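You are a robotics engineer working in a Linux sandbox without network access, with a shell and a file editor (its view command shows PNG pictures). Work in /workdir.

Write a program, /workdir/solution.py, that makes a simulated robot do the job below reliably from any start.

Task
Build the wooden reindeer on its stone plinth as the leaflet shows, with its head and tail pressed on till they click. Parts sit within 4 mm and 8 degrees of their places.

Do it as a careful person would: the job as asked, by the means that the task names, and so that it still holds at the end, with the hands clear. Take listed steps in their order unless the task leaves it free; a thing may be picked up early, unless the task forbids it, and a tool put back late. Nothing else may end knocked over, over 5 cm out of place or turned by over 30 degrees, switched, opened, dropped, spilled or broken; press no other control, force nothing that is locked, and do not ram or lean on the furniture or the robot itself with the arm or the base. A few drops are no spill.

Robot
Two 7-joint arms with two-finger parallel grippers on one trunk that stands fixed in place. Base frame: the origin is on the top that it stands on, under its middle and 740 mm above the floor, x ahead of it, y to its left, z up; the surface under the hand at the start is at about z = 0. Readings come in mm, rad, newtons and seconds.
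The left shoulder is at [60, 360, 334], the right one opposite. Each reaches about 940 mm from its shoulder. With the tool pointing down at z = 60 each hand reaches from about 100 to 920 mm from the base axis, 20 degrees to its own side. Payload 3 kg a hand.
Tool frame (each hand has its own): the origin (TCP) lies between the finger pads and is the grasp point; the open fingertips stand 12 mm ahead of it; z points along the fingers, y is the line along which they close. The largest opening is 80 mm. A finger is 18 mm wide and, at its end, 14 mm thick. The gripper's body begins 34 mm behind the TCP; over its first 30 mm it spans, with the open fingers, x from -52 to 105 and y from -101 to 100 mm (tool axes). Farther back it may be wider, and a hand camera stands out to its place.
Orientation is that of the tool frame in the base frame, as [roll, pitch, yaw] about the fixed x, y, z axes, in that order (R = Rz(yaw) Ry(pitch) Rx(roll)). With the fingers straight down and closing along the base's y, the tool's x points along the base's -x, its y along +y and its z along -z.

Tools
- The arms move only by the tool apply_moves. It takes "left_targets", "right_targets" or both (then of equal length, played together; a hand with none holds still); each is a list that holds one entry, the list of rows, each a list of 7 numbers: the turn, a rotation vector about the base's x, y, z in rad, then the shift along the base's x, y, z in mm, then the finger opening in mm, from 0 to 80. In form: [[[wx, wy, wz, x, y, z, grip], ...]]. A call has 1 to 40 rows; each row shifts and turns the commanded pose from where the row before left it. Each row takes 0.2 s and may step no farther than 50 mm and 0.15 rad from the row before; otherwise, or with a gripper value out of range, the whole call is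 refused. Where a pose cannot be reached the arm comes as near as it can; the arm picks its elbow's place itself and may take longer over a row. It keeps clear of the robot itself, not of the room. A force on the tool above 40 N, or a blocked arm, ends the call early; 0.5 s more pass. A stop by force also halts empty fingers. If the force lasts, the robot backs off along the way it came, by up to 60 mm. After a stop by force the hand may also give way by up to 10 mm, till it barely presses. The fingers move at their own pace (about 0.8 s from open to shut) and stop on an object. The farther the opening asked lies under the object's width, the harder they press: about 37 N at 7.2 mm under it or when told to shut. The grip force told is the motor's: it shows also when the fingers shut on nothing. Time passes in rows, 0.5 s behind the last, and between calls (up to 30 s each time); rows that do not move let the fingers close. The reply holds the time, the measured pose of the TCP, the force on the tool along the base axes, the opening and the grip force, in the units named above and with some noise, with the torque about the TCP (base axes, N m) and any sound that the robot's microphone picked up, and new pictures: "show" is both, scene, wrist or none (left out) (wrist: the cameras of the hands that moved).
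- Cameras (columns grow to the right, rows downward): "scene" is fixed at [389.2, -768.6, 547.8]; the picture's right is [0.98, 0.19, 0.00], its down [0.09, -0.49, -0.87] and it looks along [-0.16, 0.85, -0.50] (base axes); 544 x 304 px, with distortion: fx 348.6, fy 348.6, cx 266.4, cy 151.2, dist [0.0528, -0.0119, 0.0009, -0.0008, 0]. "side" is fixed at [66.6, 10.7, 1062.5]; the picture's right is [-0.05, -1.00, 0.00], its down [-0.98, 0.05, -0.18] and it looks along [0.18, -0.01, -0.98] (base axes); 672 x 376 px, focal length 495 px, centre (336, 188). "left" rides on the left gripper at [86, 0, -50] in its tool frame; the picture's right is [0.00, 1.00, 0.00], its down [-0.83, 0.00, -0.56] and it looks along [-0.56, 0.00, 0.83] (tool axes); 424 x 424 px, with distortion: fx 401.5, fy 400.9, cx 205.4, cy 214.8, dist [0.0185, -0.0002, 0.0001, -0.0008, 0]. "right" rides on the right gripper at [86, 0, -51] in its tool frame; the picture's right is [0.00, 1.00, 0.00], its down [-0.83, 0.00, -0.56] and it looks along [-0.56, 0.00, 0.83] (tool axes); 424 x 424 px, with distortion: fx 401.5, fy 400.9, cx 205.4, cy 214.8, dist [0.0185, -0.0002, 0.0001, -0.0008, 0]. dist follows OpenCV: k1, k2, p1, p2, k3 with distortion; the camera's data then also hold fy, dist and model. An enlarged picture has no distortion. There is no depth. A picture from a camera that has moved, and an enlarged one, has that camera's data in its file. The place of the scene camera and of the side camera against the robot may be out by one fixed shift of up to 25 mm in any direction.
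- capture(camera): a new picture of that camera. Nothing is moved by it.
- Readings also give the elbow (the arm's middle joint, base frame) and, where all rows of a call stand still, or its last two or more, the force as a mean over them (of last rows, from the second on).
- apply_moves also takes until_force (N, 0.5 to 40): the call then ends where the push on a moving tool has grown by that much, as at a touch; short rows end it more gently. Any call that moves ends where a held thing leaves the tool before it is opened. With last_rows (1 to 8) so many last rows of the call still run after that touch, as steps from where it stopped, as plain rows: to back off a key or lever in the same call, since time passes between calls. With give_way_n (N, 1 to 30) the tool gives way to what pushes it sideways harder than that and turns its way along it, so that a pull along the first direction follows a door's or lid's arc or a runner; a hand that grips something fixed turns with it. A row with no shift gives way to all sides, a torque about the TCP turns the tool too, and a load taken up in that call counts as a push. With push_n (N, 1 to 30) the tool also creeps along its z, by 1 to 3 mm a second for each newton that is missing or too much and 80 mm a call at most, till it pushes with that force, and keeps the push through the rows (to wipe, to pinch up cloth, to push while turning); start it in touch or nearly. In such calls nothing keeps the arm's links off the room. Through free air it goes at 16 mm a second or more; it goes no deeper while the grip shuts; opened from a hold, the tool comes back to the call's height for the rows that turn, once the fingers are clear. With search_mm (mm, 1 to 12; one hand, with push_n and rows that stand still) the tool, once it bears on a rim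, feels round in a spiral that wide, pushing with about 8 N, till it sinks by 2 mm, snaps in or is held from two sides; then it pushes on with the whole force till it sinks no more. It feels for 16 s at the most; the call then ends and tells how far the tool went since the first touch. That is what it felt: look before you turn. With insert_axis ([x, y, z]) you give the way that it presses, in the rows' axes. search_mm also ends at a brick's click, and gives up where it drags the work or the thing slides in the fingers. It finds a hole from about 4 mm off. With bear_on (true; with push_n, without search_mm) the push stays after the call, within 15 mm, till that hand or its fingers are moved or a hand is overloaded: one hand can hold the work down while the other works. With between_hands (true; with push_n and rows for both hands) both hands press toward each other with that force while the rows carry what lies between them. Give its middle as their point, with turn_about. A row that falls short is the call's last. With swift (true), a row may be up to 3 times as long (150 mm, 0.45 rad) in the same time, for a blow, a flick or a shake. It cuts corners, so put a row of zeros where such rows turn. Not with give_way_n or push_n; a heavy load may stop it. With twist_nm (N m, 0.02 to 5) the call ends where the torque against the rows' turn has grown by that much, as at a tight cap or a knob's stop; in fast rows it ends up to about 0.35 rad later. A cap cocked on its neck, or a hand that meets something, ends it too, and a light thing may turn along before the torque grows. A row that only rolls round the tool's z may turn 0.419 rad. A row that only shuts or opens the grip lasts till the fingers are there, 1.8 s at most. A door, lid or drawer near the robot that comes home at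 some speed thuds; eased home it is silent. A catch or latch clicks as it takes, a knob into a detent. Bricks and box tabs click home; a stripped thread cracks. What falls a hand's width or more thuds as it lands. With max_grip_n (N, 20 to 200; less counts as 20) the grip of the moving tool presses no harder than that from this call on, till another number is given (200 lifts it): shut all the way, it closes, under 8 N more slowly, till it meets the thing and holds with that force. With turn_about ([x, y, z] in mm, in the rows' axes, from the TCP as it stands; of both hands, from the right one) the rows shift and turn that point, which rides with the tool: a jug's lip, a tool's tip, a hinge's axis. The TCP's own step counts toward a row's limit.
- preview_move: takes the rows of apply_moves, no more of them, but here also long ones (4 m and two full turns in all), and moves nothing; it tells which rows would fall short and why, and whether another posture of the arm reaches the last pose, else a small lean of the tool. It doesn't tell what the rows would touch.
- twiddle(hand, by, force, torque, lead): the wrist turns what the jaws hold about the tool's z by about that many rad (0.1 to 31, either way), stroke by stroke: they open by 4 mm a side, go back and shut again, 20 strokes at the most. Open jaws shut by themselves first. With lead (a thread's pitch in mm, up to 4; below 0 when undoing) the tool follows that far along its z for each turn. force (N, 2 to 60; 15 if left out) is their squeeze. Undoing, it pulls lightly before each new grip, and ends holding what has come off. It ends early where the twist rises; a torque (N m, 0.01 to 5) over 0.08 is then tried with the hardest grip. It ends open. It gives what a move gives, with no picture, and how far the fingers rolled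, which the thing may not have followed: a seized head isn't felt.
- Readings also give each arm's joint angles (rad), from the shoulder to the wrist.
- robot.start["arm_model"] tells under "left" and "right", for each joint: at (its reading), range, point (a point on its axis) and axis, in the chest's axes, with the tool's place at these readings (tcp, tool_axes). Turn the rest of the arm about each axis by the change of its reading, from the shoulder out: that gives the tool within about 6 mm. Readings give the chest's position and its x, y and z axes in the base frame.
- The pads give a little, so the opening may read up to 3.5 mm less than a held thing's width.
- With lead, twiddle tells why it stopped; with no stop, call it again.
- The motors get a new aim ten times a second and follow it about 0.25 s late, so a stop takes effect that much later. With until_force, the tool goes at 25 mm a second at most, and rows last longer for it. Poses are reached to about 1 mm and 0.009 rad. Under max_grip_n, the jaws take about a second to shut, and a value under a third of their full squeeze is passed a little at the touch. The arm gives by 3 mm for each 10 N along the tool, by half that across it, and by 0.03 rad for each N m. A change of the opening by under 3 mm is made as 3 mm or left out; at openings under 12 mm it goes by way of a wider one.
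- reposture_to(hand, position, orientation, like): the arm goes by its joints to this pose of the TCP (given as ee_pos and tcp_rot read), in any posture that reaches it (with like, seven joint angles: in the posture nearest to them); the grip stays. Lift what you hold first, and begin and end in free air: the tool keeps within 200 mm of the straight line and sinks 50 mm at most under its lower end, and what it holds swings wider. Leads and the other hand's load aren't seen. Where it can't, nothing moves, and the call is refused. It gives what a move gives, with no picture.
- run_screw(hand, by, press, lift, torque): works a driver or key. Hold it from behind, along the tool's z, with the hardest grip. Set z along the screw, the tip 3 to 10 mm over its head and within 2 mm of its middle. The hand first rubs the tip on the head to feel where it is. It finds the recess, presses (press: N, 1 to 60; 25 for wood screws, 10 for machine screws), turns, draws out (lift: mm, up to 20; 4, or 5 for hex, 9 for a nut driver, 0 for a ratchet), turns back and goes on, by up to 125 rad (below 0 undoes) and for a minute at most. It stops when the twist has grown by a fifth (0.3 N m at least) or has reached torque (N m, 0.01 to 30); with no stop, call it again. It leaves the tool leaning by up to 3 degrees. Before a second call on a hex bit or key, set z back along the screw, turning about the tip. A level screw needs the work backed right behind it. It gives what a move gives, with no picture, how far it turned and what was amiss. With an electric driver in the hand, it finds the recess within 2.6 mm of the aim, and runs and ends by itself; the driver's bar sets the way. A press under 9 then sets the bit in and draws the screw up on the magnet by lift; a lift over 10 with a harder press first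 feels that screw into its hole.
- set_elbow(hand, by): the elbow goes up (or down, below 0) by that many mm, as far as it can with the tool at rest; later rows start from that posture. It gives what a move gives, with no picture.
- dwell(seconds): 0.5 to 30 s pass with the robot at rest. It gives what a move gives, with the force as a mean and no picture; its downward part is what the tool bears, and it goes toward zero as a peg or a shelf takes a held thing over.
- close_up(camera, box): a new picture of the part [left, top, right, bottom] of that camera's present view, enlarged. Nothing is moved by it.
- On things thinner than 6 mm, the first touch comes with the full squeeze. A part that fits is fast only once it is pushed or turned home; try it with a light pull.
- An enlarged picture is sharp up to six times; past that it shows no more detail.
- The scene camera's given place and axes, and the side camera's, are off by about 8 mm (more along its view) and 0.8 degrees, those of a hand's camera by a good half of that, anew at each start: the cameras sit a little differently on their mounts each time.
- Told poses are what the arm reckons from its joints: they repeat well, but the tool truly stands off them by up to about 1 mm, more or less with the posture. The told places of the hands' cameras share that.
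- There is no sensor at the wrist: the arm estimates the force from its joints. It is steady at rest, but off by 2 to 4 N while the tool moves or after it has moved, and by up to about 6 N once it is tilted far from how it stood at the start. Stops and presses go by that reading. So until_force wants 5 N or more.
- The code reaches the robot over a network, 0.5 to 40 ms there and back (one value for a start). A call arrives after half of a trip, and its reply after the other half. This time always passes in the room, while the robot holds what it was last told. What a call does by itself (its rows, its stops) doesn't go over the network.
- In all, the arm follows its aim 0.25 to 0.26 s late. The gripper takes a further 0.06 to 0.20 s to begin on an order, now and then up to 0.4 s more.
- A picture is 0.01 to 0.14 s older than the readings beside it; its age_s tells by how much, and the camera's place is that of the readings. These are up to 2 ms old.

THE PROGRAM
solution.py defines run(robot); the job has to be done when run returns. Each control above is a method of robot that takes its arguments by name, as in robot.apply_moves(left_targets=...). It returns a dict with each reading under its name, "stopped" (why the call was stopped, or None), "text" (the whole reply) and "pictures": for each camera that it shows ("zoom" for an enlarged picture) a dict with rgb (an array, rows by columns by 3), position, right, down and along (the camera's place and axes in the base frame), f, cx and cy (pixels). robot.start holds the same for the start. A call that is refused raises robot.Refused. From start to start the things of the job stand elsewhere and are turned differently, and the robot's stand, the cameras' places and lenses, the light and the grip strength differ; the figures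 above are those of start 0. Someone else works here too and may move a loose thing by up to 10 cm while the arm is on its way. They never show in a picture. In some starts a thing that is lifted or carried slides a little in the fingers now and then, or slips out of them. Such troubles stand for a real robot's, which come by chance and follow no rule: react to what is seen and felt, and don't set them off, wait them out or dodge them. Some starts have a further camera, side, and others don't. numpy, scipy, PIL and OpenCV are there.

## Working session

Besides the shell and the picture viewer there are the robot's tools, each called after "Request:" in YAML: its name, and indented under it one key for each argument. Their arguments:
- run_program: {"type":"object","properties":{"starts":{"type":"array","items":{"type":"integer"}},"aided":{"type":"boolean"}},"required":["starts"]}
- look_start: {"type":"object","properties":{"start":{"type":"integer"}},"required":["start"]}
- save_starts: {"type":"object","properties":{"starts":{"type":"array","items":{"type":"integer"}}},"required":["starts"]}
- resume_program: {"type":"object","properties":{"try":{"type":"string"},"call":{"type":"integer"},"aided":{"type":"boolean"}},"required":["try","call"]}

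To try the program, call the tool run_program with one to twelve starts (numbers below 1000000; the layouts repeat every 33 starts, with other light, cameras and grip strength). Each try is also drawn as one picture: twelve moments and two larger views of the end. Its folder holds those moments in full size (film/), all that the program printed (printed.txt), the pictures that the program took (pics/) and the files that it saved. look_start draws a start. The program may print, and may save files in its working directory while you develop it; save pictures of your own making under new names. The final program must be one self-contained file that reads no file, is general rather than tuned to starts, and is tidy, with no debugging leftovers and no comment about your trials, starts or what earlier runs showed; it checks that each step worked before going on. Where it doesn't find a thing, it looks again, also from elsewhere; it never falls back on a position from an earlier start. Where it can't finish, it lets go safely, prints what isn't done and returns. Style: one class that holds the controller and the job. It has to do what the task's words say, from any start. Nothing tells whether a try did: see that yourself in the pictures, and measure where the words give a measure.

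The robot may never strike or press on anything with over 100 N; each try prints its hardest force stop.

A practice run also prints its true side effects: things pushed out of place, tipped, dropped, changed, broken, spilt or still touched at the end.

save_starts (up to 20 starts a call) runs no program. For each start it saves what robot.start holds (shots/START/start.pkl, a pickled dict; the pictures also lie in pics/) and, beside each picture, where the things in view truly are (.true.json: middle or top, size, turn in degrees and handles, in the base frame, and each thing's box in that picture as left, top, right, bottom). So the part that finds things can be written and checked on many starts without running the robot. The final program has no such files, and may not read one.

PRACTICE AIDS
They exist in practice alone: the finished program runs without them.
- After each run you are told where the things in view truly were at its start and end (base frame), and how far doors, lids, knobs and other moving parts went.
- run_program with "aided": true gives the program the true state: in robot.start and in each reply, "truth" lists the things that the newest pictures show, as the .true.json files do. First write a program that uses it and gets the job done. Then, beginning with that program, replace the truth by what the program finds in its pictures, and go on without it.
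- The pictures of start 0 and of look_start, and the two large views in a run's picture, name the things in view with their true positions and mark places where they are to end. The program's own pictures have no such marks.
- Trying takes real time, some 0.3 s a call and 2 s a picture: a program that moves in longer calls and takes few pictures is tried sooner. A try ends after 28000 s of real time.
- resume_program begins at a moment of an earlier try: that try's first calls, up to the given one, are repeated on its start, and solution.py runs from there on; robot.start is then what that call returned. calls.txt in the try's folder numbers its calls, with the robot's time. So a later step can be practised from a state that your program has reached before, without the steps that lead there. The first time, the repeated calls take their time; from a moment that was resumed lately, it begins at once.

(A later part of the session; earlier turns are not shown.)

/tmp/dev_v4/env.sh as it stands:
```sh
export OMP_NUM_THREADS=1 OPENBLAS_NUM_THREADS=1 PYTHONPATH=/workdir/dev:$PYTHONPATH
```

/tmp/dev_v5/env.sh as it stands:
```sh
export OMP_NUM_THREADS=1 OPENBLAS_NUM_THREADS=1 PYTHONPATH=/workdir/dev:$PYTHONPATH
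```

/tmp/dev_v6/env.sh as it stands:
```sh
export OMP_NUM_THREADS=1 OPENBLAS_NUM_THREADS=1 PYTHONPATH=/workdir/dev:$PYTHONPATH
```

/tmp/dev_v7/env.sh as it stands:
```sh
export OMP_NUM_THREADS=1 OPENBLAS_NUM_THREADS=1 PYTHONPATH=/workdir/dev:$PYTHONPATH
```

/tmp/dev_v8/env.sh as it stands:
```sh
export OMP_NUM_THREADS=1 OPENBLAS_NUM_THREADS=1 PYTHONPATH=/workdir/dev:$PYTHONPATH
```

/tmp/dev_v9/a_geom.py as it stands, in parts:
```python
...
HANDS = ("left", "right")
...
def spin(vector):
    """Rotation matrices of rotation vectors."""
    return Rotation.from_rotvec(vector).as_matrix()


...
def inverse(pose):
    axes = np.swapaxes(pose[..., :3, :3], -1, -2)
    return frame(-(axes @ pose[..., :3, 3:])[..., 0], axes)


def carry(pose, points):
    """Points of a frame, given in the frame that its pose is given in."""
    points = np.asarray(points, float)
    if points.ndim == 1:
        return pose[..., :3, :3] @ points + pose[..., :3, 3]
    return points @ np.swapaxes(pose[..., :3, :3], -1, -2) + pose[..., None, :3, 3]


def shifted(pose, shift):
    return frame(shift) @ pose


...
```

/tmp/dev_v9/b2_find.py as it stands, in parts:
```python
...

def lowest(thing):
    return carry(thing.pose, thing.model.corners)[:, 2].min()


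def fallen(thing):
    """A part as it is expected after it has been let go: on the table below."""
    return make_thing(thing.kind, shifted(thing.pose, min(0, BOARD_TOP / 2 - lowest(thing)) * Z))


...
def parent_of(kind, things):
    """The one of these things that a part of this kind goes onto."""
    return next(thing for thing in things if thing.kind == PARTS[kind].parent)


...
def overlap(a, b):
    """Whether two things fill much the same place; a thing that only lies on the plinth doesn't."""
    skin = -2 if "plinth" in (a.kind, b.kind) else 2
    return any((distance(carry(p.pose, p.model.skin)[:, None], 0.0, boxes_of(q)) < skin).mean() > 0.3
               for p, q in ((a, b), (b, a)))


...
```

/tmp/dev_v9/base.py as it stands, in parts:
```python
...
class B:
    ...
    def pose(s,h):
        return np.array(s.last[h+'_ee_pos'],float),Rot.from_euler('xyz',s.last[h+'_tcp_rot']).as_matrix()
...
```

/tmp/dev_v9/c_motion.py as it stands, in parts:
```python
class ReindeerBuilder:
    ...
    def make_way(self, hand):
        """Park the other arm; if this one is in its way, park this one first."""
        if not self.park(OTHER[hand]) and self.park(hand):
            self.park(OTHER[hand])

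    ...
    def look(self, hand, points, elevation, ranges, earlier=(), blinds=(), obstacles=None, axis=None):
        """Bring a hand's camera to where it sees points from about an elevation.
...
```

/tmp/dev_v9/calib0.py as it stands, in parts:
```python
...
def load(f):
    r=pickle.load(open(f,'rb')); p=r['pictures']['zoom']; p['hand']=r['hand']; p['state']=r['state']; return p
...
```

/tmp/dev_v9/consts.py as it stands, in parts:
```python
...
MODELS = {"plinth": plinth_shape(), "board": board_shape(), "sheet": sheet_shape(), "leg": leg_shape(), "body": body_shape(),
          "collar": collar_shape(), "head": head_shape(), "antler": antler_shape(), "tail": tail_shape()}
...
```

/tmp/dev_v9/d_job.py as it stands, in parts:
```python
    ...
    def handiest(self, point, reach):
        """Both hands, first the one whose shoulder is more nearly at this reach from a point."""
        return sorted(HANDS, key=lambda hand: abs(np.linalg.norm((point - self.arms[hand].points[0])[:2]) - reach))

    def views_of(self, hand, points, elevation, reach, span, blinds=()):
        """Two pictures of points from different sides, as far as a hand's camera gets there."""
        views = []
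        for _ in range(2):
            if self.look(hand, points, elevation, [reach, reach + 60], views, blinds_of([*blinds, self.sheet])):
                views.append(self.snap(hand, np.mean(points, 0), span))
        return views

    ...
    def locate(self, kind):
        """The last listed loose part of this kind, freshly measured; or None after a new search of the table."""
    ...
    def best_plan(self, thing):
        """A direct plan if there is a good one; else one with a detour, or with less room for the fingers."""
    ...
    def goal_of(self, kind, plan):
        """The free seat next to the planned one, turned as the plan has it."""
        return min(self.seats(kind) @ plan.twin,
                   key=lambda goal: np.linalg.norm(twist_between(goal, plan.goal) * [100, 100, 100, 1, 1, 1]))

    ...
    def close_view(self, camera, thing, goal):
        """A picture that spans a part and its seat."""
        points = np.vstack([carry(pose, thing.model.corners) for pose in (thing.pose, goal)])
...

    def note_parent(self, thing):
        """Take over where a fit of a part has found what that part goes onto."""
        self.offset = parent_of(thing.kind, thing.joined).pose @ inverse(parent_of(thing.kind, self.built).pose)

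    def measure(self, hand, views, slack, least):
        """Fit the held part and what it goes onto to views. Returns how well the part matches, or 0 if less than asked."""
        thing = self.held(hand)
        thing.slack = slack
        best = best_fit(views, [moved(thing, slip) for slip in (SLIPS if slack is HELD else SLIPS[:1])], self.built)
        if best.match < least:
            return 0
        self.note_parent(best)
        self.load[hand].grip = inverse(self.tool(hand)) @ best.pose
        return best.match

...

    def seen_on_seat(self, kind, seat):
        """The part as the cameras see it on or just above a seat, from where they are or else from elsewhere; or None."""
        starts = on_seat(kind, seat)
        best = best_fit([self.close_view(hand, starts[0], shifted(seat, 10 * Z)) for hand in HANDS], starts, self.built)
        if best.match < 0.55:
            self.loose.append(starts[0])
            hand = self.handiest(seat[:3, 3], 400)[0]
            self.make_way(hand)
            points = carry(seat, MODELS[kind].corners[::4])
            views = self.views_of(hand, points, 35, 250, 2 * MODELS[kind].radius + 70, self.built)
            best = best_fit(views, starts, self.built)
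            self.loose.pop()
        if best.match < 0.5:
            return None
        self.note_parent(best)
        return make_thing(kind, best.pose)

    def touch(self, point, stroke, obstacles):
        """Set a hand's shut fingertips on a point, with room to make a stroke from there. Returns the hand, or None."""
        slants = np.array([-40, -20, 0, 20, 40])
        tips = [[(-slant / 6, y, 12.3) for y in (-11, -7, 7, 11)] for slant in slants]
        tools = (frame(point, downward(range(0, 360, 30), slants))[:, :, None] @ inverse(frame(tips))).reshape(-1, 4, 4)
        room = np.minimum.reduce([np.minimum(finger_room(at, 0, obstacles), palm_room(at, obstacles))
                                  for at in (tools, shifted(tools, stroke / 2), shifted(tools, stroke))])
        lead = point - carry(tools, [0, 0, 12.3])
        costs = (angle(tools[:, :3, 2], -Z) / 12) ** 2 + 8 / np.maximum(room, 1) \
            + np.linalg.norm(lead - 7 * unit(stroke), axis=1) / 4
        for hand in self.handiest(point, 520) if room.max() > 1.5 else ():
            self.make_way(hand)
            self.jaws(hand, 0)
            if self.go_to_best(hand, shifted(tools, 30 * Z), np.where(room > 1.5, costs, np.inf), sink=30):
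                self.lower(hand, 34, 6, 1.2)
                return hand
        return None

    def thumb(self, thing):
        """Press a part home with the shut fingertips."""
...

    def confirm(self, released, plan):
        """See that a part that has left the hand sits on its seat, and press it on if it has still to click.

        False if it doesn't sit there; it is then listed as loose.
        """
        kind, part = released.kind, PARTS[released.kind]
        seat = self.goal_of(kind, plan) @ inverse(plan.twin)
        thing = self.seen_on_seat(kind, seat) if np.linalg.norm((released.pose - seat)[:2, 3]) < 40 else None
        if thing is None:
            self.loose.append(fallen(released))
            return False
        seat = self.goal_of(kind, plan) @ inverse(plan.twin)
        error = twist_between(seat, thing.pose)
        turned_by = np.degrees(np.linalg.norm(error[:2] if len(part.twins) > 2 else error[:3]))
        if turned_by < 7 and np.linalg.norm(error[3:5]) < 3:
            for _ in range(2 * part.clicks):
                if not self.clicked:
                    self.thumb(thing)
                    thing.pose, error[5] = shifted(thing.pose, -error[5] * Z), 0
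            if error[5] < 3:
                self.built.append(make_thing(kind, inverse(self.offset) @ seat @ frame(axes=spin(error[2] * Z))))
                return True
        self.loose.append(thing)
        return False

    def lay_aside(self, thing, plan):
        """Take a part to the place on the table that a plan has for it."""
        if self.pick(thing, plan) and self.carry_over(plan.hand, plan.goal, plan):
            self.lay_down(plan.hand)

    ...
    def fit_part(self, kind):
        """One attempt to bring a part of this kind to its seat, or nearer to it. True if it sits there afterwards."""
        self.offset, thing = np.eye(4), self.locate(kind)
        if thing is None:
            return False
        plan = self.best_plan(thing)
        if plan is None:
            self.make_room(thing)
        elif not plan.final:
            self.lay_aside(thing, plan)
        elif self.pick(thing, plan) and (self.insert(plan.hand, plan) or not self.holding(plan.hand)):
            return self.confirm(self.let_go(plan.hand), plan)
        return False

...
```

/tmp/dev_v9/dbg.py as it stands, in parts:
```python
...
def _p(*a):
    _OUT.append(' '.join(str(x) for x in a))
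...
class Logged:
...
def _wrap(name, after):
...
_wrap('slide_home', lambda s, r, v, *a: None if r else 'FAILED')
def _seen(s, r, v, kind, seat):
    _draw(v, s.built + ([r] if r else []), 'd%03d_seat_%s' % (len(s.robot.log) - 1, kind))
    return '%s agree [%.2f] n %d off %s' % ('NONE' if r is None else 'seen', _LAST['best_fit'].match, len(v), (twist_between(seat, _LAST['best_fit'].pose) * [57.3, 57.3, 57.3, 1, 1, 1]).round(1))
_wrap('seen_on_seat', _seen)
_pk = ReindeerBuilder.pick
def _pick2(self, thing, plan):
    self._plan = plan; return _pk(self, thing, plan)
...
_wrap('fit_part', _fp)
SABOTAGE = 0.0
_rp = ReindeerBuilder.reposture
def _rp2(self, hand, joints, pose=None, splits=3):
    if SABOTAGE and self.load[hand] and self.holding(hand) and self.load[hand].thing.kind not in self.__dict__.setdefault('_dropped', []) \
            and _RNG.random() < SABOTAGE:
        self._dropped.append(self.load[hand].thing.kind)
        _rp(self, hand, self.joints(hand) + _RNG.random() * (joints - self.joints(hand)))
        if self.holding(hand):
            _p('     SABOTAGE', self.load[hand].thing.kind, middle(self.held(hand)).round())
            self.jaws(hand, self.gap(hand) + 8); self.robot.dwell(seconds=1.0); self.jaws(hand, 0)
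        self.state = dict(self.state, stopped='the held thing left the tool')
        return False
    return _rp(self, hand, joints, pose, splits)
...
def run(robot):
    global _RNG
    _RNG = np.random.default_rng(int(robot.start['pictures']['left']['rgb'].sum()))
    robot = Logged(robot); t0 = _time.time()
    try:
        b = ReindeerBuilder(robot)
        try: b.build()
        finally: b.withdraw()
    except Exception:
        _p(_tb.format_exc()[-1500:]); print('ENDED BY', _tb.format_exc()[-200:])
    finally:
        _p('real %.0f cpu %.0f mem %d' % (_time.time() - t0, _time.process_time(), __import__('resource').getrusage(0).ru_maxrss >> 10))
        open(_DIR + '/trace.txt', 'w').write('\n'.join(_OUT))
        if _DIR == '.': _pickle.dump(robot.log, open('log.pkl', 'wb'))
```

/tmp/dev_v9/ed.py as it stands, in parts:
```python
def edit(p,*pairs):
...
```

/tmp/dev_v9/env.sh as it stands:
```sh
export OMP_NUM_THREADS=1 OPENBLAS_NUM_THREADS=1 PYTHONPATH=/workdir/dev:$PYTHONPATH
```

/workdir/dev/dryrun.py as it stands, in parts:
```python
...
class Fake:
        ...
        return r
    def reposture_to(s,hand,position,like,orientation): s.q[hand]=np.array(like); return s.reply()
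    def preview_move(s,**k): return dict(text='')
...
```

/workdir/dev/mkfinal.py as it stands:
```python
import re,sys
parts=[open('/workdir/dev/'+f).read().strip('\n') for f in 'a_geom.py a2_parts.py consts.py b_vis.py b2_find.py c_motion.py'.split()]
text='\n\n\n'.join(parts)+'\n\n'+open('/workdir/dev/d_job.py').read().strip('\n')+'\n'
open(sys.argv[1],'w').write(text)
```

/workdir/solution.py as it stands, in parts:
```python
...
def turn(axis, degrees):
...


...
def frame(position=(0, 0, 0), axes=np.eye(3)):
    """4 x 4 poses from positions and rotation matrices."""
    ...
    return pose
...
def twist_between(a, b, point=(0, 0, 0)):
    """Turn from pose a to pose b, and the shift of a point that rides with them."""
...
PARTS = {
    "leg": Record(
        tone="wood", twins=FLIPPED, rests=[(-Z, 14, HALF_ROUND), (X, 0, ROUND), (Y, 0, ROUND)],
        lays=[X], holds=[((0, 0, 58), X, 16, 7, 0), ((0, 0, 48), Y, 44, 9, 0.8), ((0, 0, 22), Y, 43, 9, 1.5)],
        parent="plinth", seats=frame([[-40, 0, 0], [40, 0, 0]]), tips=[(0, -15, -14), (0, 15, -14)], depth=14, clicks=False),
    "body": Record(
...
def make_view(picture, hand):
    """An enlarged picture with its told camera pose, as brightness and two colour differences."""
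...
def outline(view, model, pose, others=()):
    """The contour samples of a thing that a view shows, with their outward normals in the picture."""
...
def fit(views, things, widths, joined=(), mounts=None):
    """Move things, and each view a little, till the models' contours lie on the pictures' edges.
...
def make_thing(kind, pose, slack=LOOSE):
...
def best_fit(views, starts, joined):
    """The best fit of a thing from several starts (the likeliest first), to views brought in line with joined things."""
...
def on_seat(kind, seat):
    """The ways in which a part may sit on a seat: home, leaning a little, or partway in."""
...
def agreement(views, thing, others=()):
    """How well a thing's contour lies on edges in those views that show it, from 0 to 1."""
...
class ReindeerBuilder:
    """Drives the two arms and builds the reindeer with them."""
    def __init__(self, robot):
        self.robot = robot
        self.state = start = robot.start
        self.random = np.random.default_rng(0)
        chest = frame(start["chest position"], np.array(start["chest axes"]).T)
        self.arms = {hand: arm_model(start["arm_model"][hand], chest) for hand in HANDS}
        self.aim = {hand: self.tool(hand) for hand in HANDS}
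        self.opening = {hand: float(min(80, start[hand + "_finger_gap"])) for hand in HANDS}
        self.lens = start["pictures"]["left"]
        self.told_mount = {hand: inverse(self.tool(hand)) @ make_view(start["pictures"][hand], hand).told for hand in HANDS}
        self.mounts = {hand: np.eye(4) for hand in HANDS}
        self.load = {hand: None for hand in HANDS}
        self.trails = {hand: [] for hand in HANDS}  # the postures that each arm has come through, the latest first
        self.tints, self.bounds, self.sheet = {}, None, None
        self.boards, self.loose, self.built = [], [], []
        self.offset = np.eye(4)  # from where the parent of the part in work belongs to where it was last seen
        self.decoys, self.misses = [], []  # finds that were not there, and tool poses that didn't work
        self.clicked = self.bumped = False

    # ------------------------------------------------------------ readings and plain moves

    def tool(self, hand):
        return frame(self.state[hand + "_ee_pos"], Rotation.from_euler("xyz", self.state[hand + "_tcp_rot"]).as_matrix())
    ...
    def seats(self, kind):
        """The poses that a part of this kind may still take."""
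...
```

```bash
cd /workdir && cat dev/a2_parts.py
```

```text
def plinth_shape():
    top = [[sx * x, sy * y] for sx in (-1, 1) for sy in (-1, 1) for x, y in ((100, 45), (85, 60))]
    return shape([solid([[*p, z] for p in top for z in (-22, 0)], "stone")]
                 + [disc(4.2, [x, y, 0], "hole") for x in (-40, 40) for y in (-15, 15)])


def leg_shape():
    tenon = [[sx * a, sy * a, z] for sx in (-1, 1) for sy in (-1, 1) for a, z in ((5, 70), (5, 82.5), (3.5, 84))]
    solids = [block([16, 40, 18], [0, 0, 61], "wood", 2), solid(tenon, "pale")]
    for y in (-15, 15):
        solids += [turned([(6.8, 0), (5.5, 9)], [0, y, 0], "dark"),
                   turned([(5.5, 9), (7.1, 54)], [0, y, 0], "wood"),
                   turned([(2.7, -14), (3.7, -13), (3.7, 0)], [0, y, 0], "pale")]
    return shape(solids)


def body_shape():
    return shape([block([128, 42, 40], [0, 0, 20], "wood", 8),
                  turned([(10.5, 38), (9.5, 72)], [43, 0, 0], "wood"),
                  turned([(4, 72), (4, 82), (3, 83)], [43, 0, 0], "pale"),
                  disc(3.8, [-48, 0, 40], "hole"), square(11, [-40, 0, 0]), square(11, [40, 0, 0])]
                 + [disc(3, [x, y, 40.1], "white") for x, y in ((-34, -6), (-28, 8), (-16, -7), (-4, 7), (8, -6))])


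def collar_shape():
    wall = ((17.3, -6), (17.3, 6), (12.3, 6), (11.1, 4.8), (11.1, -4.8), (12.3, -6))
    return shape([solid([[r * np.cos(a), r * np.sin(a), z] for a in np.radians([start, start + 18]) for r, z in wall], "red")
                  for start in range(0, 360, 18)], boxes=[(np.eye(4), np.array([17.0, 17.0, 6.0]))])


def head_shape():
    solids = [block([36, 34, 32], [0, 0, 16], "wood", 3.4),
              turned([(13.3, 17), (9, 42.2), (5.8, 46)], [0, 0, 14.5], "wood", turn(Y, 90)),
              ball(5, [46, 0, 17.3], "dark"), disc(4.3, [0, 0, 0], "hole")]
    for side in (-1, 1):
        solids += [square(6.6, [-2, side * 8.5, 32]), disc(2.1, [9, side * 17.1, 22], "dark", turn(X, 90))]
        solids += [turned(profile, [-13, side * 16, 24], "ear", turn(X, -side * 65), 0.4)
                   for profile in ([(1.9, 0), (5.1, 7), (3.4, 11.4)], [(3.4, 11.4), (0.8, 18.2)])]
    return shape(solids)


def antler_shape():
    return shape([block([6.2, 6.2, 13], [0, 0, -5.5], "white", 0.8), block([8, 9, 12], [0, 0, 6], "white", 1.2),
                  tine((-0.2, 10), (16.4, 34.3), 5.2, 6), tine((15.7, 31), (20.4, 65.2), 4.8, 6),
                  tine((15.4, 31.2), (39.6, 44), 4.6, 6), tine((17.5, 46.3), (4, 59.2), 4.8, 6)])


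def tail_shape():
    return shape([turned([(6, 0), (8.5, 7), (8, 16), (2, 28)], [0, 0, 0], "white"),
                  turned([(2.5, -12), (3.5, -11), (3.5, 0)], [0, 0, 0], "pale")])


def board_shape():
    return shape([block([270, 280, 18], [0, 0, -9], "board")])


def sheet_shape():
    """The leaflet, which stands like a tent; the origin is the middle of its front foot."""
    side = ((0, 0), (90, 265), (135, 265), (195, 0))
    return shape([solid([[x, y, z] for y in (-210, 210) for x, z in side], "paper")],
                 boxes=[(frame(axes=turn(Y, 19)) @ frame([60, 0, 140]), np.array([66, 221, 146])),
                        (frame([145, 0, 135]), np.array([55, 221, 135]))])


@functools.lru_cache(None)
def hand_shape(gap, camera):
    """The gripper in its tool frame, with or without its camera."""
    solids = [solid([[sx * x, sy * 102, z] for sx in (-1, 1) for sy in (-1, 1) for x, z in ((19, -34), (31, -112))], "hand"),
              block([24, 30, 32], [-41, 0, -66], "hand")]
    solids += [block([26, 26, 26], [93, 0, -67], "hand", 0, turn(Y, -34))] * camera
    pad = [(9, -6.5), (9, 9), (6, 12.3)]
    shank = [(9, 8, -6.5), (9, 15, -6.5), (10.5, 11, -34), (10.5, 26.5, -34), (10.5, 26.5, -22)]
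    for side in (-1, 1):
        solids += [solid([[sx * x, side * (gap / 2 + y), z] for sx in (-1, 1) for x, z in pad for y in (0, 14.5)], "hand"),
                   solid([[sx * x, side * (gap / 2 + y), z] for sx in (-1, 1) for x, y, z in shank], "hand")]
    return shape(solids)


def finger_points(gap):
    """Points on both fingers in the tool frame, at one opening or at each of many."""
    finger = [(x, y, z) for x in (-9, -3, 3, 9) for y in (0, 7, 14.5) for z in (-6, 1.5, 9) if y != 7 or abs(x) == 9]
    finger += [(x, y, 12.3) for x in (-6, 0, 6) for y in (0, 7, 14.5)]
    finger += [(x, y, z) for x in (-10.5, 0, 10.5) for y, z in ((11, -15), (21, -15), (11, -26), (26.5, -24))]
    points = finger + np.multiply.outer(gap / 2, Y[None])
    return np.concatenate([points * [1, -1, 1], points], -2)


# ---------------------------------------------------------------- arms

REST_POSTURE = np.array([0, -0.1, 0, 2.3, 0, 0.8, -0.6])
PARKED = np.array([0, -0.6, 0, 2.1, 0, 1.4, 0])
JOINT_MARGINS = np.array([0.12] * 6 + [0.24])
BACK_LEAN = -1.12  # leaning farther back than this, an arm doesn't keep its elbow where it is asked to
JOINT_COSTS = np.array([0.4, 0.6, 0.6, 0.2, 0.45, 0.3, 0.15])
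# Balls (x, y, z, radius) that fill the gripper's body and the wrist, in the tool frame.
PALM_BALLS = np.array([(x, y, -39, 5) for x in (-14, 0, 14) for y in np.linspace(-96, 96, 17)]
                      + [(0, y, -53, 19.5) for y in np.linspace(-83, 83, 13)]
                      + [(0, y, -86, 31) for y in np.linspace(-72, 72, 7)]
                      + [(*([93, 0, -67] + turn(Y, -34) @ corner * 6.5), 8.5) for corner in CORNERS]
                      + [(-41, 0, -66, 23), (70, 0, -82, 9), (50, 0, -90, 9)], float)
WRIST_BALLS = np.array([(0, 0, -250, 50), (0, 0, -207, 56), (0, 0, -165, 50), (0, 0, -130, 46), (0, 64, -134, 29)], float)
BULK_BALLS = np.array([(0, y, -70, 38) for y in (-68, -34, 0, 34, 68)]
                      + [(93, 0, -67, 23), (-41, 0, -66, 23), (0, 45, -8, 25), (0, -45, -8, 25), (0, 0, -8, 25)], float)
HAND_MARKS = np.array([(0, 0, 12), (0, 100, -40), (0, -100, -40), (93, 0, -67)], float)


def arm_model(told, chest):
    """Joint axes and ranges of an arm, in the base frame."""
    axes = unit(np.array(told["axis"]) @ chest[:3, :3].T)
    u, _, v = np.linalg.svd(np.array(told["tool_axes"]).T)
    low, high = np.array(told["range"]).T
    low[1] = max(low[1], BACK_LEAN)
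    return Record(at=np.array(told["at"]), low=low, high=high, points=carry(chest, told["point"]), axes=axes,
                  cross=np.cross(np.eye(3), axes[:, None]), tool=chest @ frame(told["tcp"], u @ v))


def forward(arm, joints):
    """Tool poses, joint points and joint axes of many postures."""
    count = len(joints)
    axes, shift = np.tile(np.eye(3), (count, 1, 1)), np.zeros((count, 3))
    points, directions = np.empty((2, count, 7, 3))
    sine, versine = np.sin(joints - arm.at), 1 - np.cos(joints - arm.at)
    for i, cross in enumerate(arm.cross):
        points[:, i], directions[:, i] = axes @ arm.points[i] + shift, axes @ arm.axes[i]
        axes = axes @ (np.eye(3) + sine[:, i, None, None] * cross + versine[:, i, None, None] * (cross @ cross))
        shift = points[:, i] - axes @ arm.points[i]
    return frame(shift, axes) @ arm.tool, points, directions


def solve(arm, goals, joints, rounds=30):
    """Postures near the given ones that reach the goal poses, and which of them do."""
    low, high = arm.low + JOINT_MARGINS, arm.high - JOINT_MARGINS
    joints, miss = np.clip(joints, low, high), np.full(len(joints), np.inf)
    live = np.arange(len(joints))
    for _ in range(rounds):
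        tool, points, directions = forward(arm, joints[live])
        error = np.hstack([(goals[live, :3, 3] - tool[:, :3, 3]) / 300,
                           spin_of(goals[live, :3, :3] @ tool[:, :3, :3].transpose(0, 2, 1))])
        miss[live] = np.linalg.norm(error, axis=1)
        busy = miss[live] > 5e-4
        if not busy.any():
            break
        jacobian = np.concatenate([np.cross(directions, tool[:, None, :3, 3] - points) / 300, directions], 2)[busy]
        live, error = live[busy], error[busy]
        error *= np.minimum(1, 0.7 / miss[live])[:, None]
        for _ in range(2):
            damped = jacobian.transpose(0, 2, 1) @ jacobian + 2e-3 * np.eye(6)
            step = (jacobian @ np.linalg.solve(damped, error[..., None]))[..., 0]
            jacobian = jacobian * ~((joints[live] <= low) & (step < 0) | (joints[live] >= high) & (step > 0))[..., None]
        joints[live] = np.clip(joints[live] + step, low, high)
    return joints, miss < 2e-3


def link_balls(arm, joints):
    """Tool poses, and the arm as balls from the shoulder to the fingers: centres and radii."""
    tool, points, axes = forward(arm, joints)
    shoulder, upper, elbow, wrist = (points[:, i] for i in (1, 2, 3, 4))
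    forearm = axes[:, 4] * np.sign(((wrist - elbow) * axes[:, 4]).sum(1))[:, None]
    balls = [(shoulder + 68 * axes[:, 1], 64), (shoulder - 68 * axes[:, 1], 64), (shoulder, 66),
             (0.7 * shoulder + 0.3 * upper, 62), (0.35 * shoulder + 0.65 * upper, 62),
             (elbow + 52 * axes[:, 3], 60), (elbow - 52 * axes[:, 3], 60), (wrist - 310 * forearm, 62),
             (wrist - 230 * forearm, 60), (wrist - 120 * forearm + 45 * axes[:, 5], 55),
             (wrist - 120 * forearm - 45 * axes[:, 5], 55), (wrist + 68 * axes[:, 5], 56),
             (wrist - 68 * axes[:, 5], 56), (wrist, 58)]
    on_tool = np.vstack([WRIST_BALLS, BULK_BALLS])
    centres = np.concatenate([np.stack([c for c, _ in balls], 1), carry(tool, on_tool[:, :3])], 1)
    return tool, centres, np.r_[[r for _, r in balls], on_tool[:, 3]]


def distance(centres, radii, obstacles, cap=40.0):
    """For each set of balls, its least distance (up to cap) from obstacles: boxes swollen by a radius."""
    result = np.full(len(centres), float(cap))
    middle = centres.mean(1)
    reach = (np.linalg.norm(centres - middle[:, None], axis=2) + radii).max(1)
    for pose, half, swell in obstacles:
        near = box_distance(middle, pose, half) - reach - swell < result
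        if near.any():
            result[near] = np.minimum(result[near], (box_distance(centres[near], pose, half) - radii).min(1) - swell)
    return result


def slab(low, high):
    """An upright obstacle between two corners."""
    return frame(np.add(low, high) / 2), np.subtract(high, low) / 2, 0.0


def path_length(path):
    return np.linalg.norm(np.diff(path, axis=0), axis=1).sum()


def shortcut(path, free):
    """A path without the stops that free straight moves can skip."""
    kept = [0]
    while kept[-1] < len(path) - 1:
        ahead = path[kept[-1] + 1:]
        kept.append(kept[-1] + 1 + max(np.flatnonzero(free(np.broadcast_to(path[kept[-1]], ahead.shape), ahead)), default=0))
    return list(path[kept])


def batches(items, size=1000):
    """Slices that cut a long array into pieces that take little memory."""
    return [slice(k, k + size) for k in range(0, max(len(items), 1), size)]


def finger_room(tools, gap, obstacles, cap=40.0):
    return np.concatenate([distance(carry(tools[batch], finger_points(gap[batch] if np.ndim(gap) else gap)), 0.0, obstacles, cap)
                           for batch in batches(tools)])


def palm_room(tools, obstacles, cap=40.0):
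    return np.concatenate([distance(carry(tools[batch], PALM_BALLS[:, :3]), PALM_BALLS[:, 3], obstacles, cap)
                           for batch in batches(tools)])


def backed(tools, length):
    """Tool poses drawn back along the fingers."""
    return tools @ frame([0, 0, -length])


def boxes_of(thing, swell=0.0):
    return [(thing.pose @ pose, half, swell) for pose, half in thing.model.boxes]
```

```bash
cd /workdir && . dev/env.sh && cat > /tmp/r401.py <<'E'
import sys,json,cv2,numpy as np,importlib.util,copy
np.set_printoptions(suppress=True,precision=2,linewidth=160)
spec=importlib.util.spec_from_file_location('sol','/workdir/runs/028_start401/solution.py'); S=importlib.util.module_from_spec(spec); spec.loader.exec_module(S)
D='/workdir/runs/028_start401/pics/'
def V(n,hand):
    j=json.load(open(D+'%03d_zoom.json'%n)); j['rgb']=cv2.imread(D+'%03d_zoom.png'%n)[...,::-1].copy(); return S.make_view(j,hand)
views=[V(n,'left') for n in (29,31,35,38)]+[V(n,'right') for n in (43,46,48,51)]
pl=S.make_thing('plinth',S.frame([320,72,22],S.turn(S.Z,110)),S.LEVEL)
mounts={h:np.eye(4) for h in S.HANDS}
S.fit(views,[pl],(9,7,5,3.5,2.5,1.5,1,.6,.4),mounts=mounts)
print([round(S.agreement([v],pl),2) for v in views],pl.pose[:3,3])
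built=[pl]+[S.make_thing('leg',pl.pose@s) for s in S.PARTS['leg'].seats]
body=S.make_thing('body',pl.pose@S.PARTS['body'].seats[1]); built.append(body)
seat=body.pose@S.PARTS['collar'].seats[0]; print(seat[:3,3])
ims=[]
for pair in [((278,'left'),(279,'right')),((278,'right'),(279,'left')),((284,'left'),(286,'left')),((284,'right'),(286,'right'))]:
    vs=[V(*p) for p in pair]
    for v in vs: v.pose=v.told@mounts[v.hand]
    b=S.best_fit(vs,S.on_seat('collar',seat),built)
    print(pair,round(b.match,3),S.twist_between(seat,b.pose)*[57,57,57,1,1,1],[round(S.agreement([v],b,b.joined),2) for v in vs])
    for v in vs:
        S.fit([v],[],(3,2,1.2,.7),[copy.copy(t) for t in b.joined+[b]])
        im=np.ascontiguousarray(v.rgb[...,::-1])
        for t in b.joined+[b]:
            for u in S.outline(v,t.model,t.pose,[(o.model,o.pose,-.2) for o in b.joined+[b] if o is not t]).pixels:
                cv2.circle(im,tuple(np.round(u*16).astype(int)),10,(255,255,0),-1,cv2.LINE_AA,4)
        ims.append(cv2.resize(im,(400,400)))
cv2.imwrite('/tmp/m.png',np.vstack([np.hstack(ims[:4]),np.hstack(ims[4:])]))
E
rm -f /tmp/m.png; python /tmp/r401.py
```

```text
[0.9, 0.81, 0.81, 0.79, 0.88, 0.86, 0.86, 0.76] [319.52  72.12  22.06]
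[333.58  31.67 138.12]
((278, 'left'), (279, 'right')) 0.637 [ 0.34  0.55  1.17  0.39  0.11 -0.7 ] [0.29, 0.41]
((278, 'right'), (279, 'left')) 0.274 [-12.69  -5.95  -0.23  -0.72  -6.83   0.84] [0.27, 0.13]
((284, 'left'), (286, 'left')) 0.803 [ 1.3   0.43 -0.38  1.05  0.73  0.12] [0.42, 0.54]
((284, 'right'), (286, 'right')) 0.272 [ 7.63 -4.32 -5.59 -4.04  2.11 -3.21] [0.22, 0.17]
```

View /tmp/m.png

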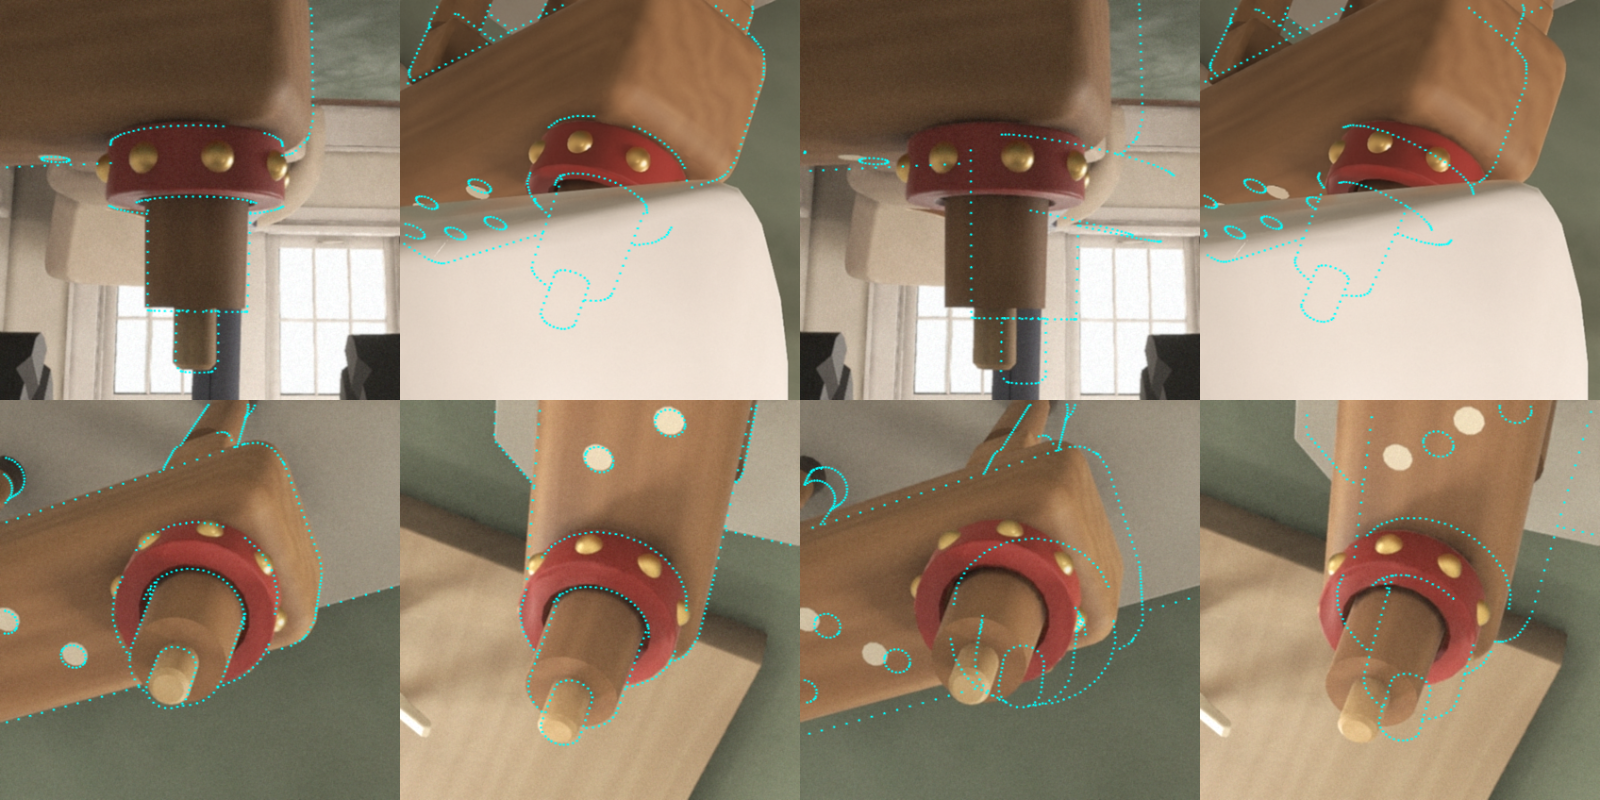

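```bash
cd /workdir && . dev/env.sh && rm -f /tmp/m.png; python - <<'E'
import cv2, numpy as np, json
names=[284,286,288,291,294,296,175,177,185,201,217,218]
ims=[]
for n in names:
    im=cv2.imread(f'/workdir/runs/028_start401/pics/{n:03d}_zoom.png')
    j=json.load(open(f'/workdir/runs/028_start401/pics/{n:03d}_zoom.json')); print(n,j['position'],j['along'],j['f'],j['cx'],j['cy'],im.shape)
    im=cv2.resize(im,(330,330)); cv2.putText(im,str(n),(5,20),0,0.7,(0,255,255),2); ims.append(im)
cv2.imwrite('/tmp/m.png',np.vstack([np.hstack(ims[i:i+4]) for i in range(0,12,4)]))
E
```

```text
284 [442.3, -3.3, 346.6] [-0.4323, 0.1571, -0.8879] 1197.8 210.1 214.2 (424, 424, 3)
286 [301.1, 192.9, 313.1] [0.1176, -0.6549, -0.7466] 1206.2 214.6 212.8 (424, 424, 3)
288 [398.8, 103.0, 514.8] [-0.1616, -0.1669, -0.9727] 403.0 205.2 214.7 (424, 424, 3)
291 [366.7, -145.0, 482.2] [-0.0689, 0.4595, -0.8855] 403.0 205.2 214.7 (424, 424, 3)
294 [337.9, 502.6, 477.7] [-0.2431, 0.0105, -0.9699] 403.0 205.2 214.7 (424, 424, 3)
296 [371.2, 456.2, 476.8] [0.1625, -0.1637, -0.973] 403.0 205.2 214.7 (424, 424, 3)
175 [451.5, 464.2, 274.0] [-0.0761, -0.4548, -0.8873] 403.0 205.2 214.7 (424, 424, 3)
177 [519.7, 214.3, 242.3] [-0.3277, 0.5735, -0.7508] 403.0 205.2 214.7 (424, 424, 3)
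185 [334.1, 323.8, 115.3] [0.7344, 0.2053, -0.647] 403.0 205.2 214.7 (424, 424, 3)
201 [501.4, 220.2, 199.9] [-0.707, -0.6044, -0.3673] 403.0 205.2 214.7 (424, 424, 3)
217 [358.7, 314.2, 161.9] [-0.1742, -0.9607, -0.2161] 521.8 265.6 180.1 (424, 424, 3)
218 [350.3, -17.9, 161.8] [-0.2395, 0.7197, -0.6517] 403.0 205.2 214.7 (424, 424, 3)
```

View /tmp/m.png

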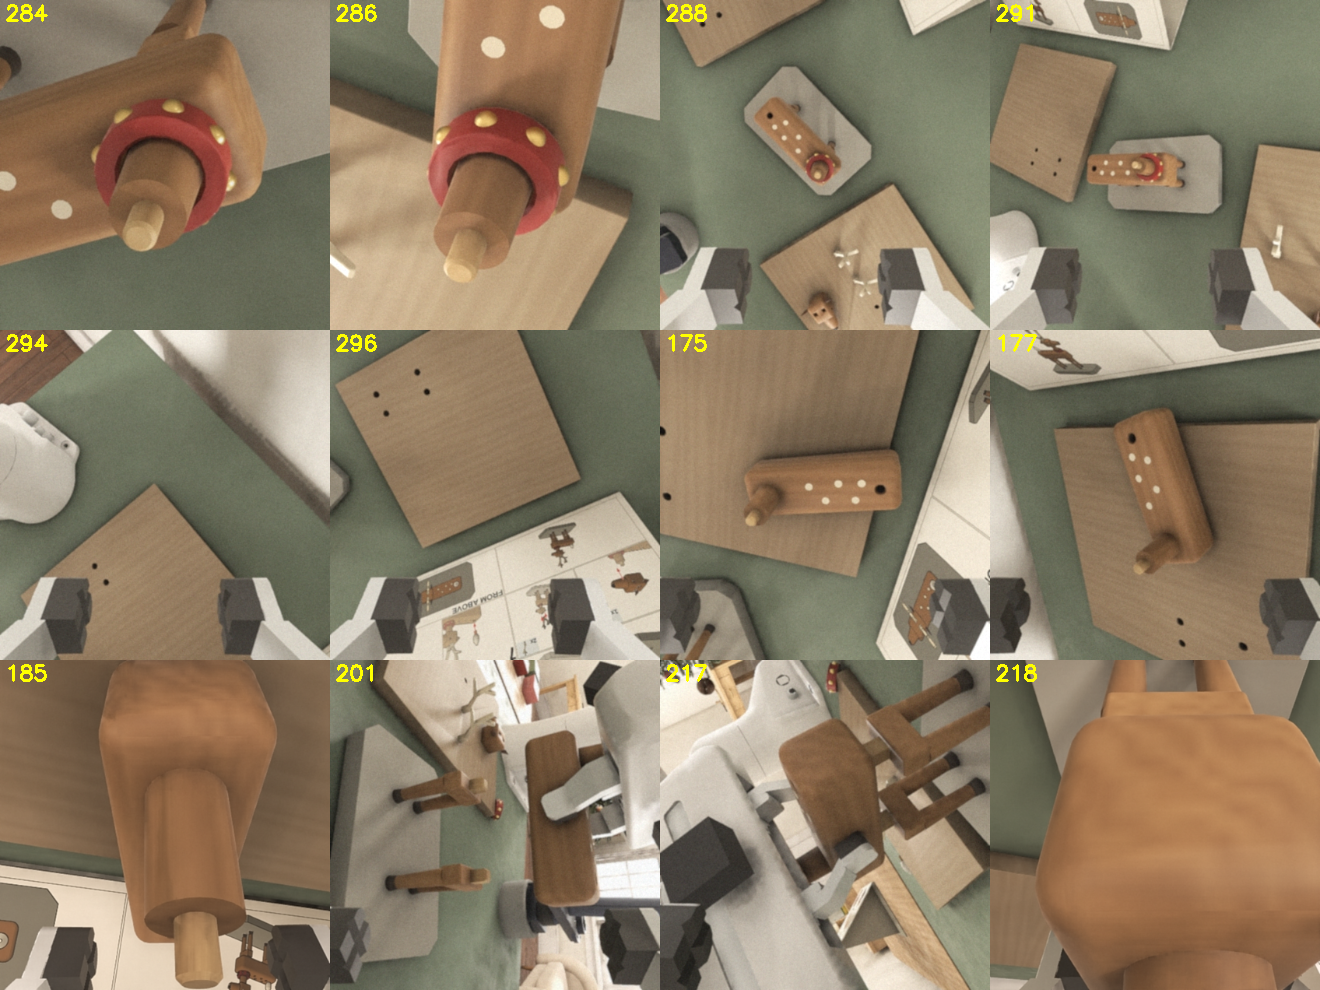

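```bash
cd /workdir/dev && . ./env.sh && cat ed.py && python - <<'E'
from ed import edit
edit('d_job.py',
(('    def note_parent(self, thing):','    def measure(self'),
'''    def parent_shift(self, thing):
        """How far off its noted place a fit of a part has found what that part goes onto."""
        return parent_of(thing.kind, thing.joined).pose @ inverse(parent_of(thing.kind, self.built).pose)

'''),
('''        self.note_parent(best)
        self.load[hand].grip''','''        self.offset = self.parent_shift(best)
        self.load[hand].grip'''),
(('    def seen_on_seat(self','    def touch(self'),
'''    def seen_on_seat(self, kind, seat, afresh):
        """The part as the cameras see it on or just above a seat, from where they are or afresh from elsewhere; or None."""
        starts = on_seat(kind, seat)
        if afresh:
            self.loose.append(starts[0])
            hand = self.handiest(seat[:3, 3], 400)[0]
            self.make_way(hand)
            points = carry(seat, MODELS[kind].corners[::4])
            views = self.views_of(hand, points, 35, 250, 2 * MODELS[kind].radius + 70, self.built)
            self.loose.pop()
        else:
            views = [self.close_view(hand, starts[0], shifted(seat, 10 * Z)) for hand in HANDS]
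        best = best_fit(views, starts, self.built)
        return best if best.match > (0.5 if afresh else 0.55) else None

'''),
(('    def confirm(self, released','    def lay_aside(self'),
'''    def accept(self, seen, seat):
        """Count a seen part as built if it is home on its seat; one that has still to click is pressed on first."""
        part, seat = PARTS[seen.kind], inverse(self.offset) @ seat
        error = twist_between(self.parent_shift(seen) @ seat, seen.pose)
        turned_by = np.degrees(np.linalg.norm(error[:2] if len(part.twins) > 2 else error[:3]))
        if turned_by > 7 or np.linalg.norm(error[3:5]) > 3:
            return False
        for _ in range(2 * part.clicks):
            if not self.clicked:
                self.thumb(make_thing(seen.kind, seen.pose))
                seen.pose, error[5] = shifted(seen.pose, -error[5] * Z), 0
        if error[5] < 3:
            self.built.append(make_thing(seen.kind, seat @ frame(axes=spin(error[2] * Z))))
        return error[5] < 3

    def confirm(self, released, plan):
        """See that a part that has left the hand sits on its seat, if need be by a second look. If not, list it as loose."""
        seat, seen = self.goal_of(released.kind, plan) @ inverse(plan.twin), None
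        for afresh in (False, True) if over(released, seat) else ():
            seen = self.seen_on_seat(released.kind, seat, afresh)
            if seen and self.accept(seen, seat):
                return True
        self.loose.append(make_thing(seen.kind, seen.pose) if seen else fallen(released))
        return False

    def seated_after_all(self, kind):
        """Whether a part that has gone missing at a seat turns out to sit on it."""
        for seat in self.seats(kind):
            if any(decoy.kind == kind and over(decoy, seat) for decoy in self.decoys):
                seen = self.seen_on_seat(kind, seat, True)
                if seen and self.accept(seen, seat):
                    self.loose = [thing for thing in self.loose if not overlap(thing, seen)]
                    return True
        return False

'''),
('''        if thing is None:
            return False
        plan = self.best_plan(thing)''','''        if thing is None:
            return self.seated_after_all(kind)
        plan = self.best_plan(thing)'''))
edit('b2_find.py',('''def lowest(thing):''','''def over(thing, seat):
    """Whether a part is at a seat, seen from above."""
    return np.linalg.norm((thing.pose - seat)[:2, 3]) < 40


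def lowest(thing):'''))
edit('dbg.py',('def _seen(s, r, v, kind, seat):','def _seen(s, r, v, kind, seat, afresh):'),
("'NONE' if r is None else 'seen',","('NONE' if r is None else 'seen') + ' AFRESH' * afresh,"),
("_wrap('seen_on_seat', _seen)","_wrap('seen_on_seat', _seen)\n_wrap('accept', lambda s, r, v, *a: None if r else 'REJECTED')\n_wrap('seated_after_all', lambda s, r, v, *a: 'AFTER ALL %s' % r)"))
E
grep -n "note_parent" *.py; sed -n '/def accept/,/def lay_aside/p' d_job.py | head -5; grep -n "^def twist_between" -A8 a_geom.py; cat sum.py
```

```text
def edit(p,*pairs):
    p='/workdir/dev/'+p; s=open(p).read()
    for a,b in pairs:
        key=a[0] if isinstance(a,tuple) else a
        if s.count(key)!=1: print('EDIT FAILED',p,repr(key[:70]),s.count(key)); continue
        if isinstance(a,tuple):
            i=s.index(a[0]); j=s.index(a[1],i) if a[1] else len(s); s=s[:i]+b+s[j:]
        else: s=s.replace(a,b)
    open(p,'w').write(s)
    def accept(self, seen, seat):
        """Count a seen part as built if it is home on its seat; one that has still to click is pressed on first."""
        part, seat = PARTS[seen.kind], inverse(self.offset) @ seat
        error = twist_between(self.parent_shift(seen) @ seat, seen.pose)
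        turned_by = np.degrees(np.linalg.norm(error[:2] if len(part.twins) > 2 else error[:3]))
86:def twist_between(a, b, point=(0, 0, 0)):
87-    """Turn from pose a to pose b, and the shift of a point that rides with them."""
88-    return np.r_[spin_of(b[:3, :3] @ a[:3, :3].T), carry(b, point) - carry(a, point)]
89-
90-
91-def box_distance(points, pose, half):
92-    """Signed distance of points from a box."""
93-    d = np.abs((points - pose[:3, 3]) @ pose[:3, :3]) - half
94-    return np.sqrt((np.maximum(d, 0) ** 2).sum(-1)) + np.minimum(d.max(-1), 0)
import sys,re,glob
for pat in sys.argv[1:]:
  for d in sorted(glob.glob('/workdir/runs/'+pat+'*')):
    print('==',d.split('/')[-1]); skip=False
    for l in open(d+'/trace.txt').read().split('\n'):
        m=re.match(r'(\d+) (\w+): (.*)',l)
        if not m:
            if re.search('SABOT|STOP|REFUSED|PREVIEW|Error|real|thud|crack',l): print(l.strip()[:150].replace('; the commanded pose is now the measured one',''))
            continue
        n,k,t=m.groups(); nums=lambda key:[float(x) for x in re.search(key+r' \[([^\]]*)\]',t).group(1).split()]
        show=False
        if k=='calibrate': show=t.startswith('False') or min(nums('agree'))<.55
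        elif k=='inspect': show=t.startswith('False') or min(nums('agree') or [0])<.58
        elif k=='best_plan': show=t.startswith(('None','DETOUR')) or float(re.search(r'cost (\S+)',t).group(1))>6; t=t.split(' goal')[0]
        elif k=='pick': show=t.startswith('False') or min(nums('agree'))<.5 or max(map(abs,nums('shift')))>3
        elif k=='measure':
            h=nums('inhand'); show=t.startswith('False') or min(nums('agree'))<.63 or (max(map(abs,h[3:]))>4 or max(map(abs,h[:3]))>7) and not skip
            skip=skip or show; t=re.sub(r' base \[[^\]]*\]','',t)
        elif k=='align': show=max(map(abs,nums('off')[3:5]))>.6
        elif k=='watch': show='FAILED' in t or bool(re.search(r'\(\d\ds',t))
        elif k=='lower' or k=='follow_sheet': show=False
        elif k=='come_near': show=not t.startswith('True') or 'apply_moves' not in t or max(map(abs,nums('dq')))>.15
        elif k=='press': show='True' not in t
        elif k=='seen_on_seat': show=t.startswith('NONE') or min(nums('agree'))<.63 or max(map(abs,nums('off')[3:]))>1.3 or max(map(abs,nums('off')[:2]))>4.5
        elif k=='fit_part': show='FALSE' in t; skip=False
        elif k=='survey': show=False
        elif k in ("route","travel"): show=False
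        else: show=True
        if show: print(n,k,re.sub(r'\s+',' ',t)[:170])
```

```bash
cd /workdir/dev && . ./env.sh && python - <<'E'
from ed import edit
edit('d_job.py',
('''            seen = self.seen_on_seat(released.kind, seat, afresh)
''','''            seen = self.seen_on_seat(released.kind, seat, afresh) or seen
'''),
('''        """Whether a part that has gone missing at a seat turns out to sit on it."""''',
 '''        """Whether a part that is listed as loose at a seat, or has gone missing there, turns out to sit on it."""'''),
('''            if any(decoy.kind == kind and over(decoy, seat) for decoy in self.decoys):''',
 '''            if any(thing.kind == kind and over(thing, seat) for thing in self.loose + self.decoys):'''),
('''        self.offset, thing = np.eye(4), self.locate(kind)
        if thing is None:
            return self.seated_after_all(kind)
''','''        self.offset = np.eye(4)
        if self.seated_after_all(kind):
            return True
        thing = self.locate(kind)
        if thing is None:
            return False
'''))
edit('dbg.py',("lambda s, r, v, *a: 'AFTER ALL %s' % r)","lambda s, r, v, *a: 'AFTER ALL %s' % r if v else None)"),
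("SABOTAGE = 0.0\n","""SABOTAGE = 0.0
DOUBT = 0
_ac = ReindeerBuilder.accept
def _ac2(self, seen, seat):
    tally = self.__dict__.setdefault('_doubts', {})
    n = tally[len(self.built)] = tally.get(len(self.built), 0) + 1
    if DOUBT and n <= 1 + (len(self.built) + DOUBT) % 2:
        _p('     SABOTAGE doubt', seen.kind, n, (twist_between(self.parent_shift(seen) @ inverse(self.offset) @ seat, seen.pose) * [57.3, 57.3, 57.3, 1, 1, 1]).round(1))
        return False
    return _ac(self, seen, seat)
ReindeerBuilder.accept = _ac2
"""))
E
cat mk.sh; cd /workdir; ./dev/mk.sh && python -c "import solution" && grep -n "^DOUBT\|^SABOTAGE" solution.py
```

```text
#!/bin/bash
cd /workdir/dev; cat a_geom.py a2_parts.py consts.py b_vis.py b2_find.py c_motion.py d_job.py dbg.py "$@" > ../solution.py
2322:SABOTAGE = 0.0
2323:DOUBT = 0
```

```bash
cd /workdir/dev && . ./env.sh && python - <<'E'
from ed import edit
edit('dbg.py',("    global _RNG\n","    global _RNG, DOUBT\n"),("    robot = Logged(robot); t0","    if DOUBT: DOUBT = 1 + int(_RNG.integers(2))\n    robot = Logged(robot); t0"))
E
cd /workdir; ./dev/mk.sh && sed -i 's/^DOUBT = 0/DOUBT = 1/' solution.py && python -c "import solution"
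```

```text
(no output)
```

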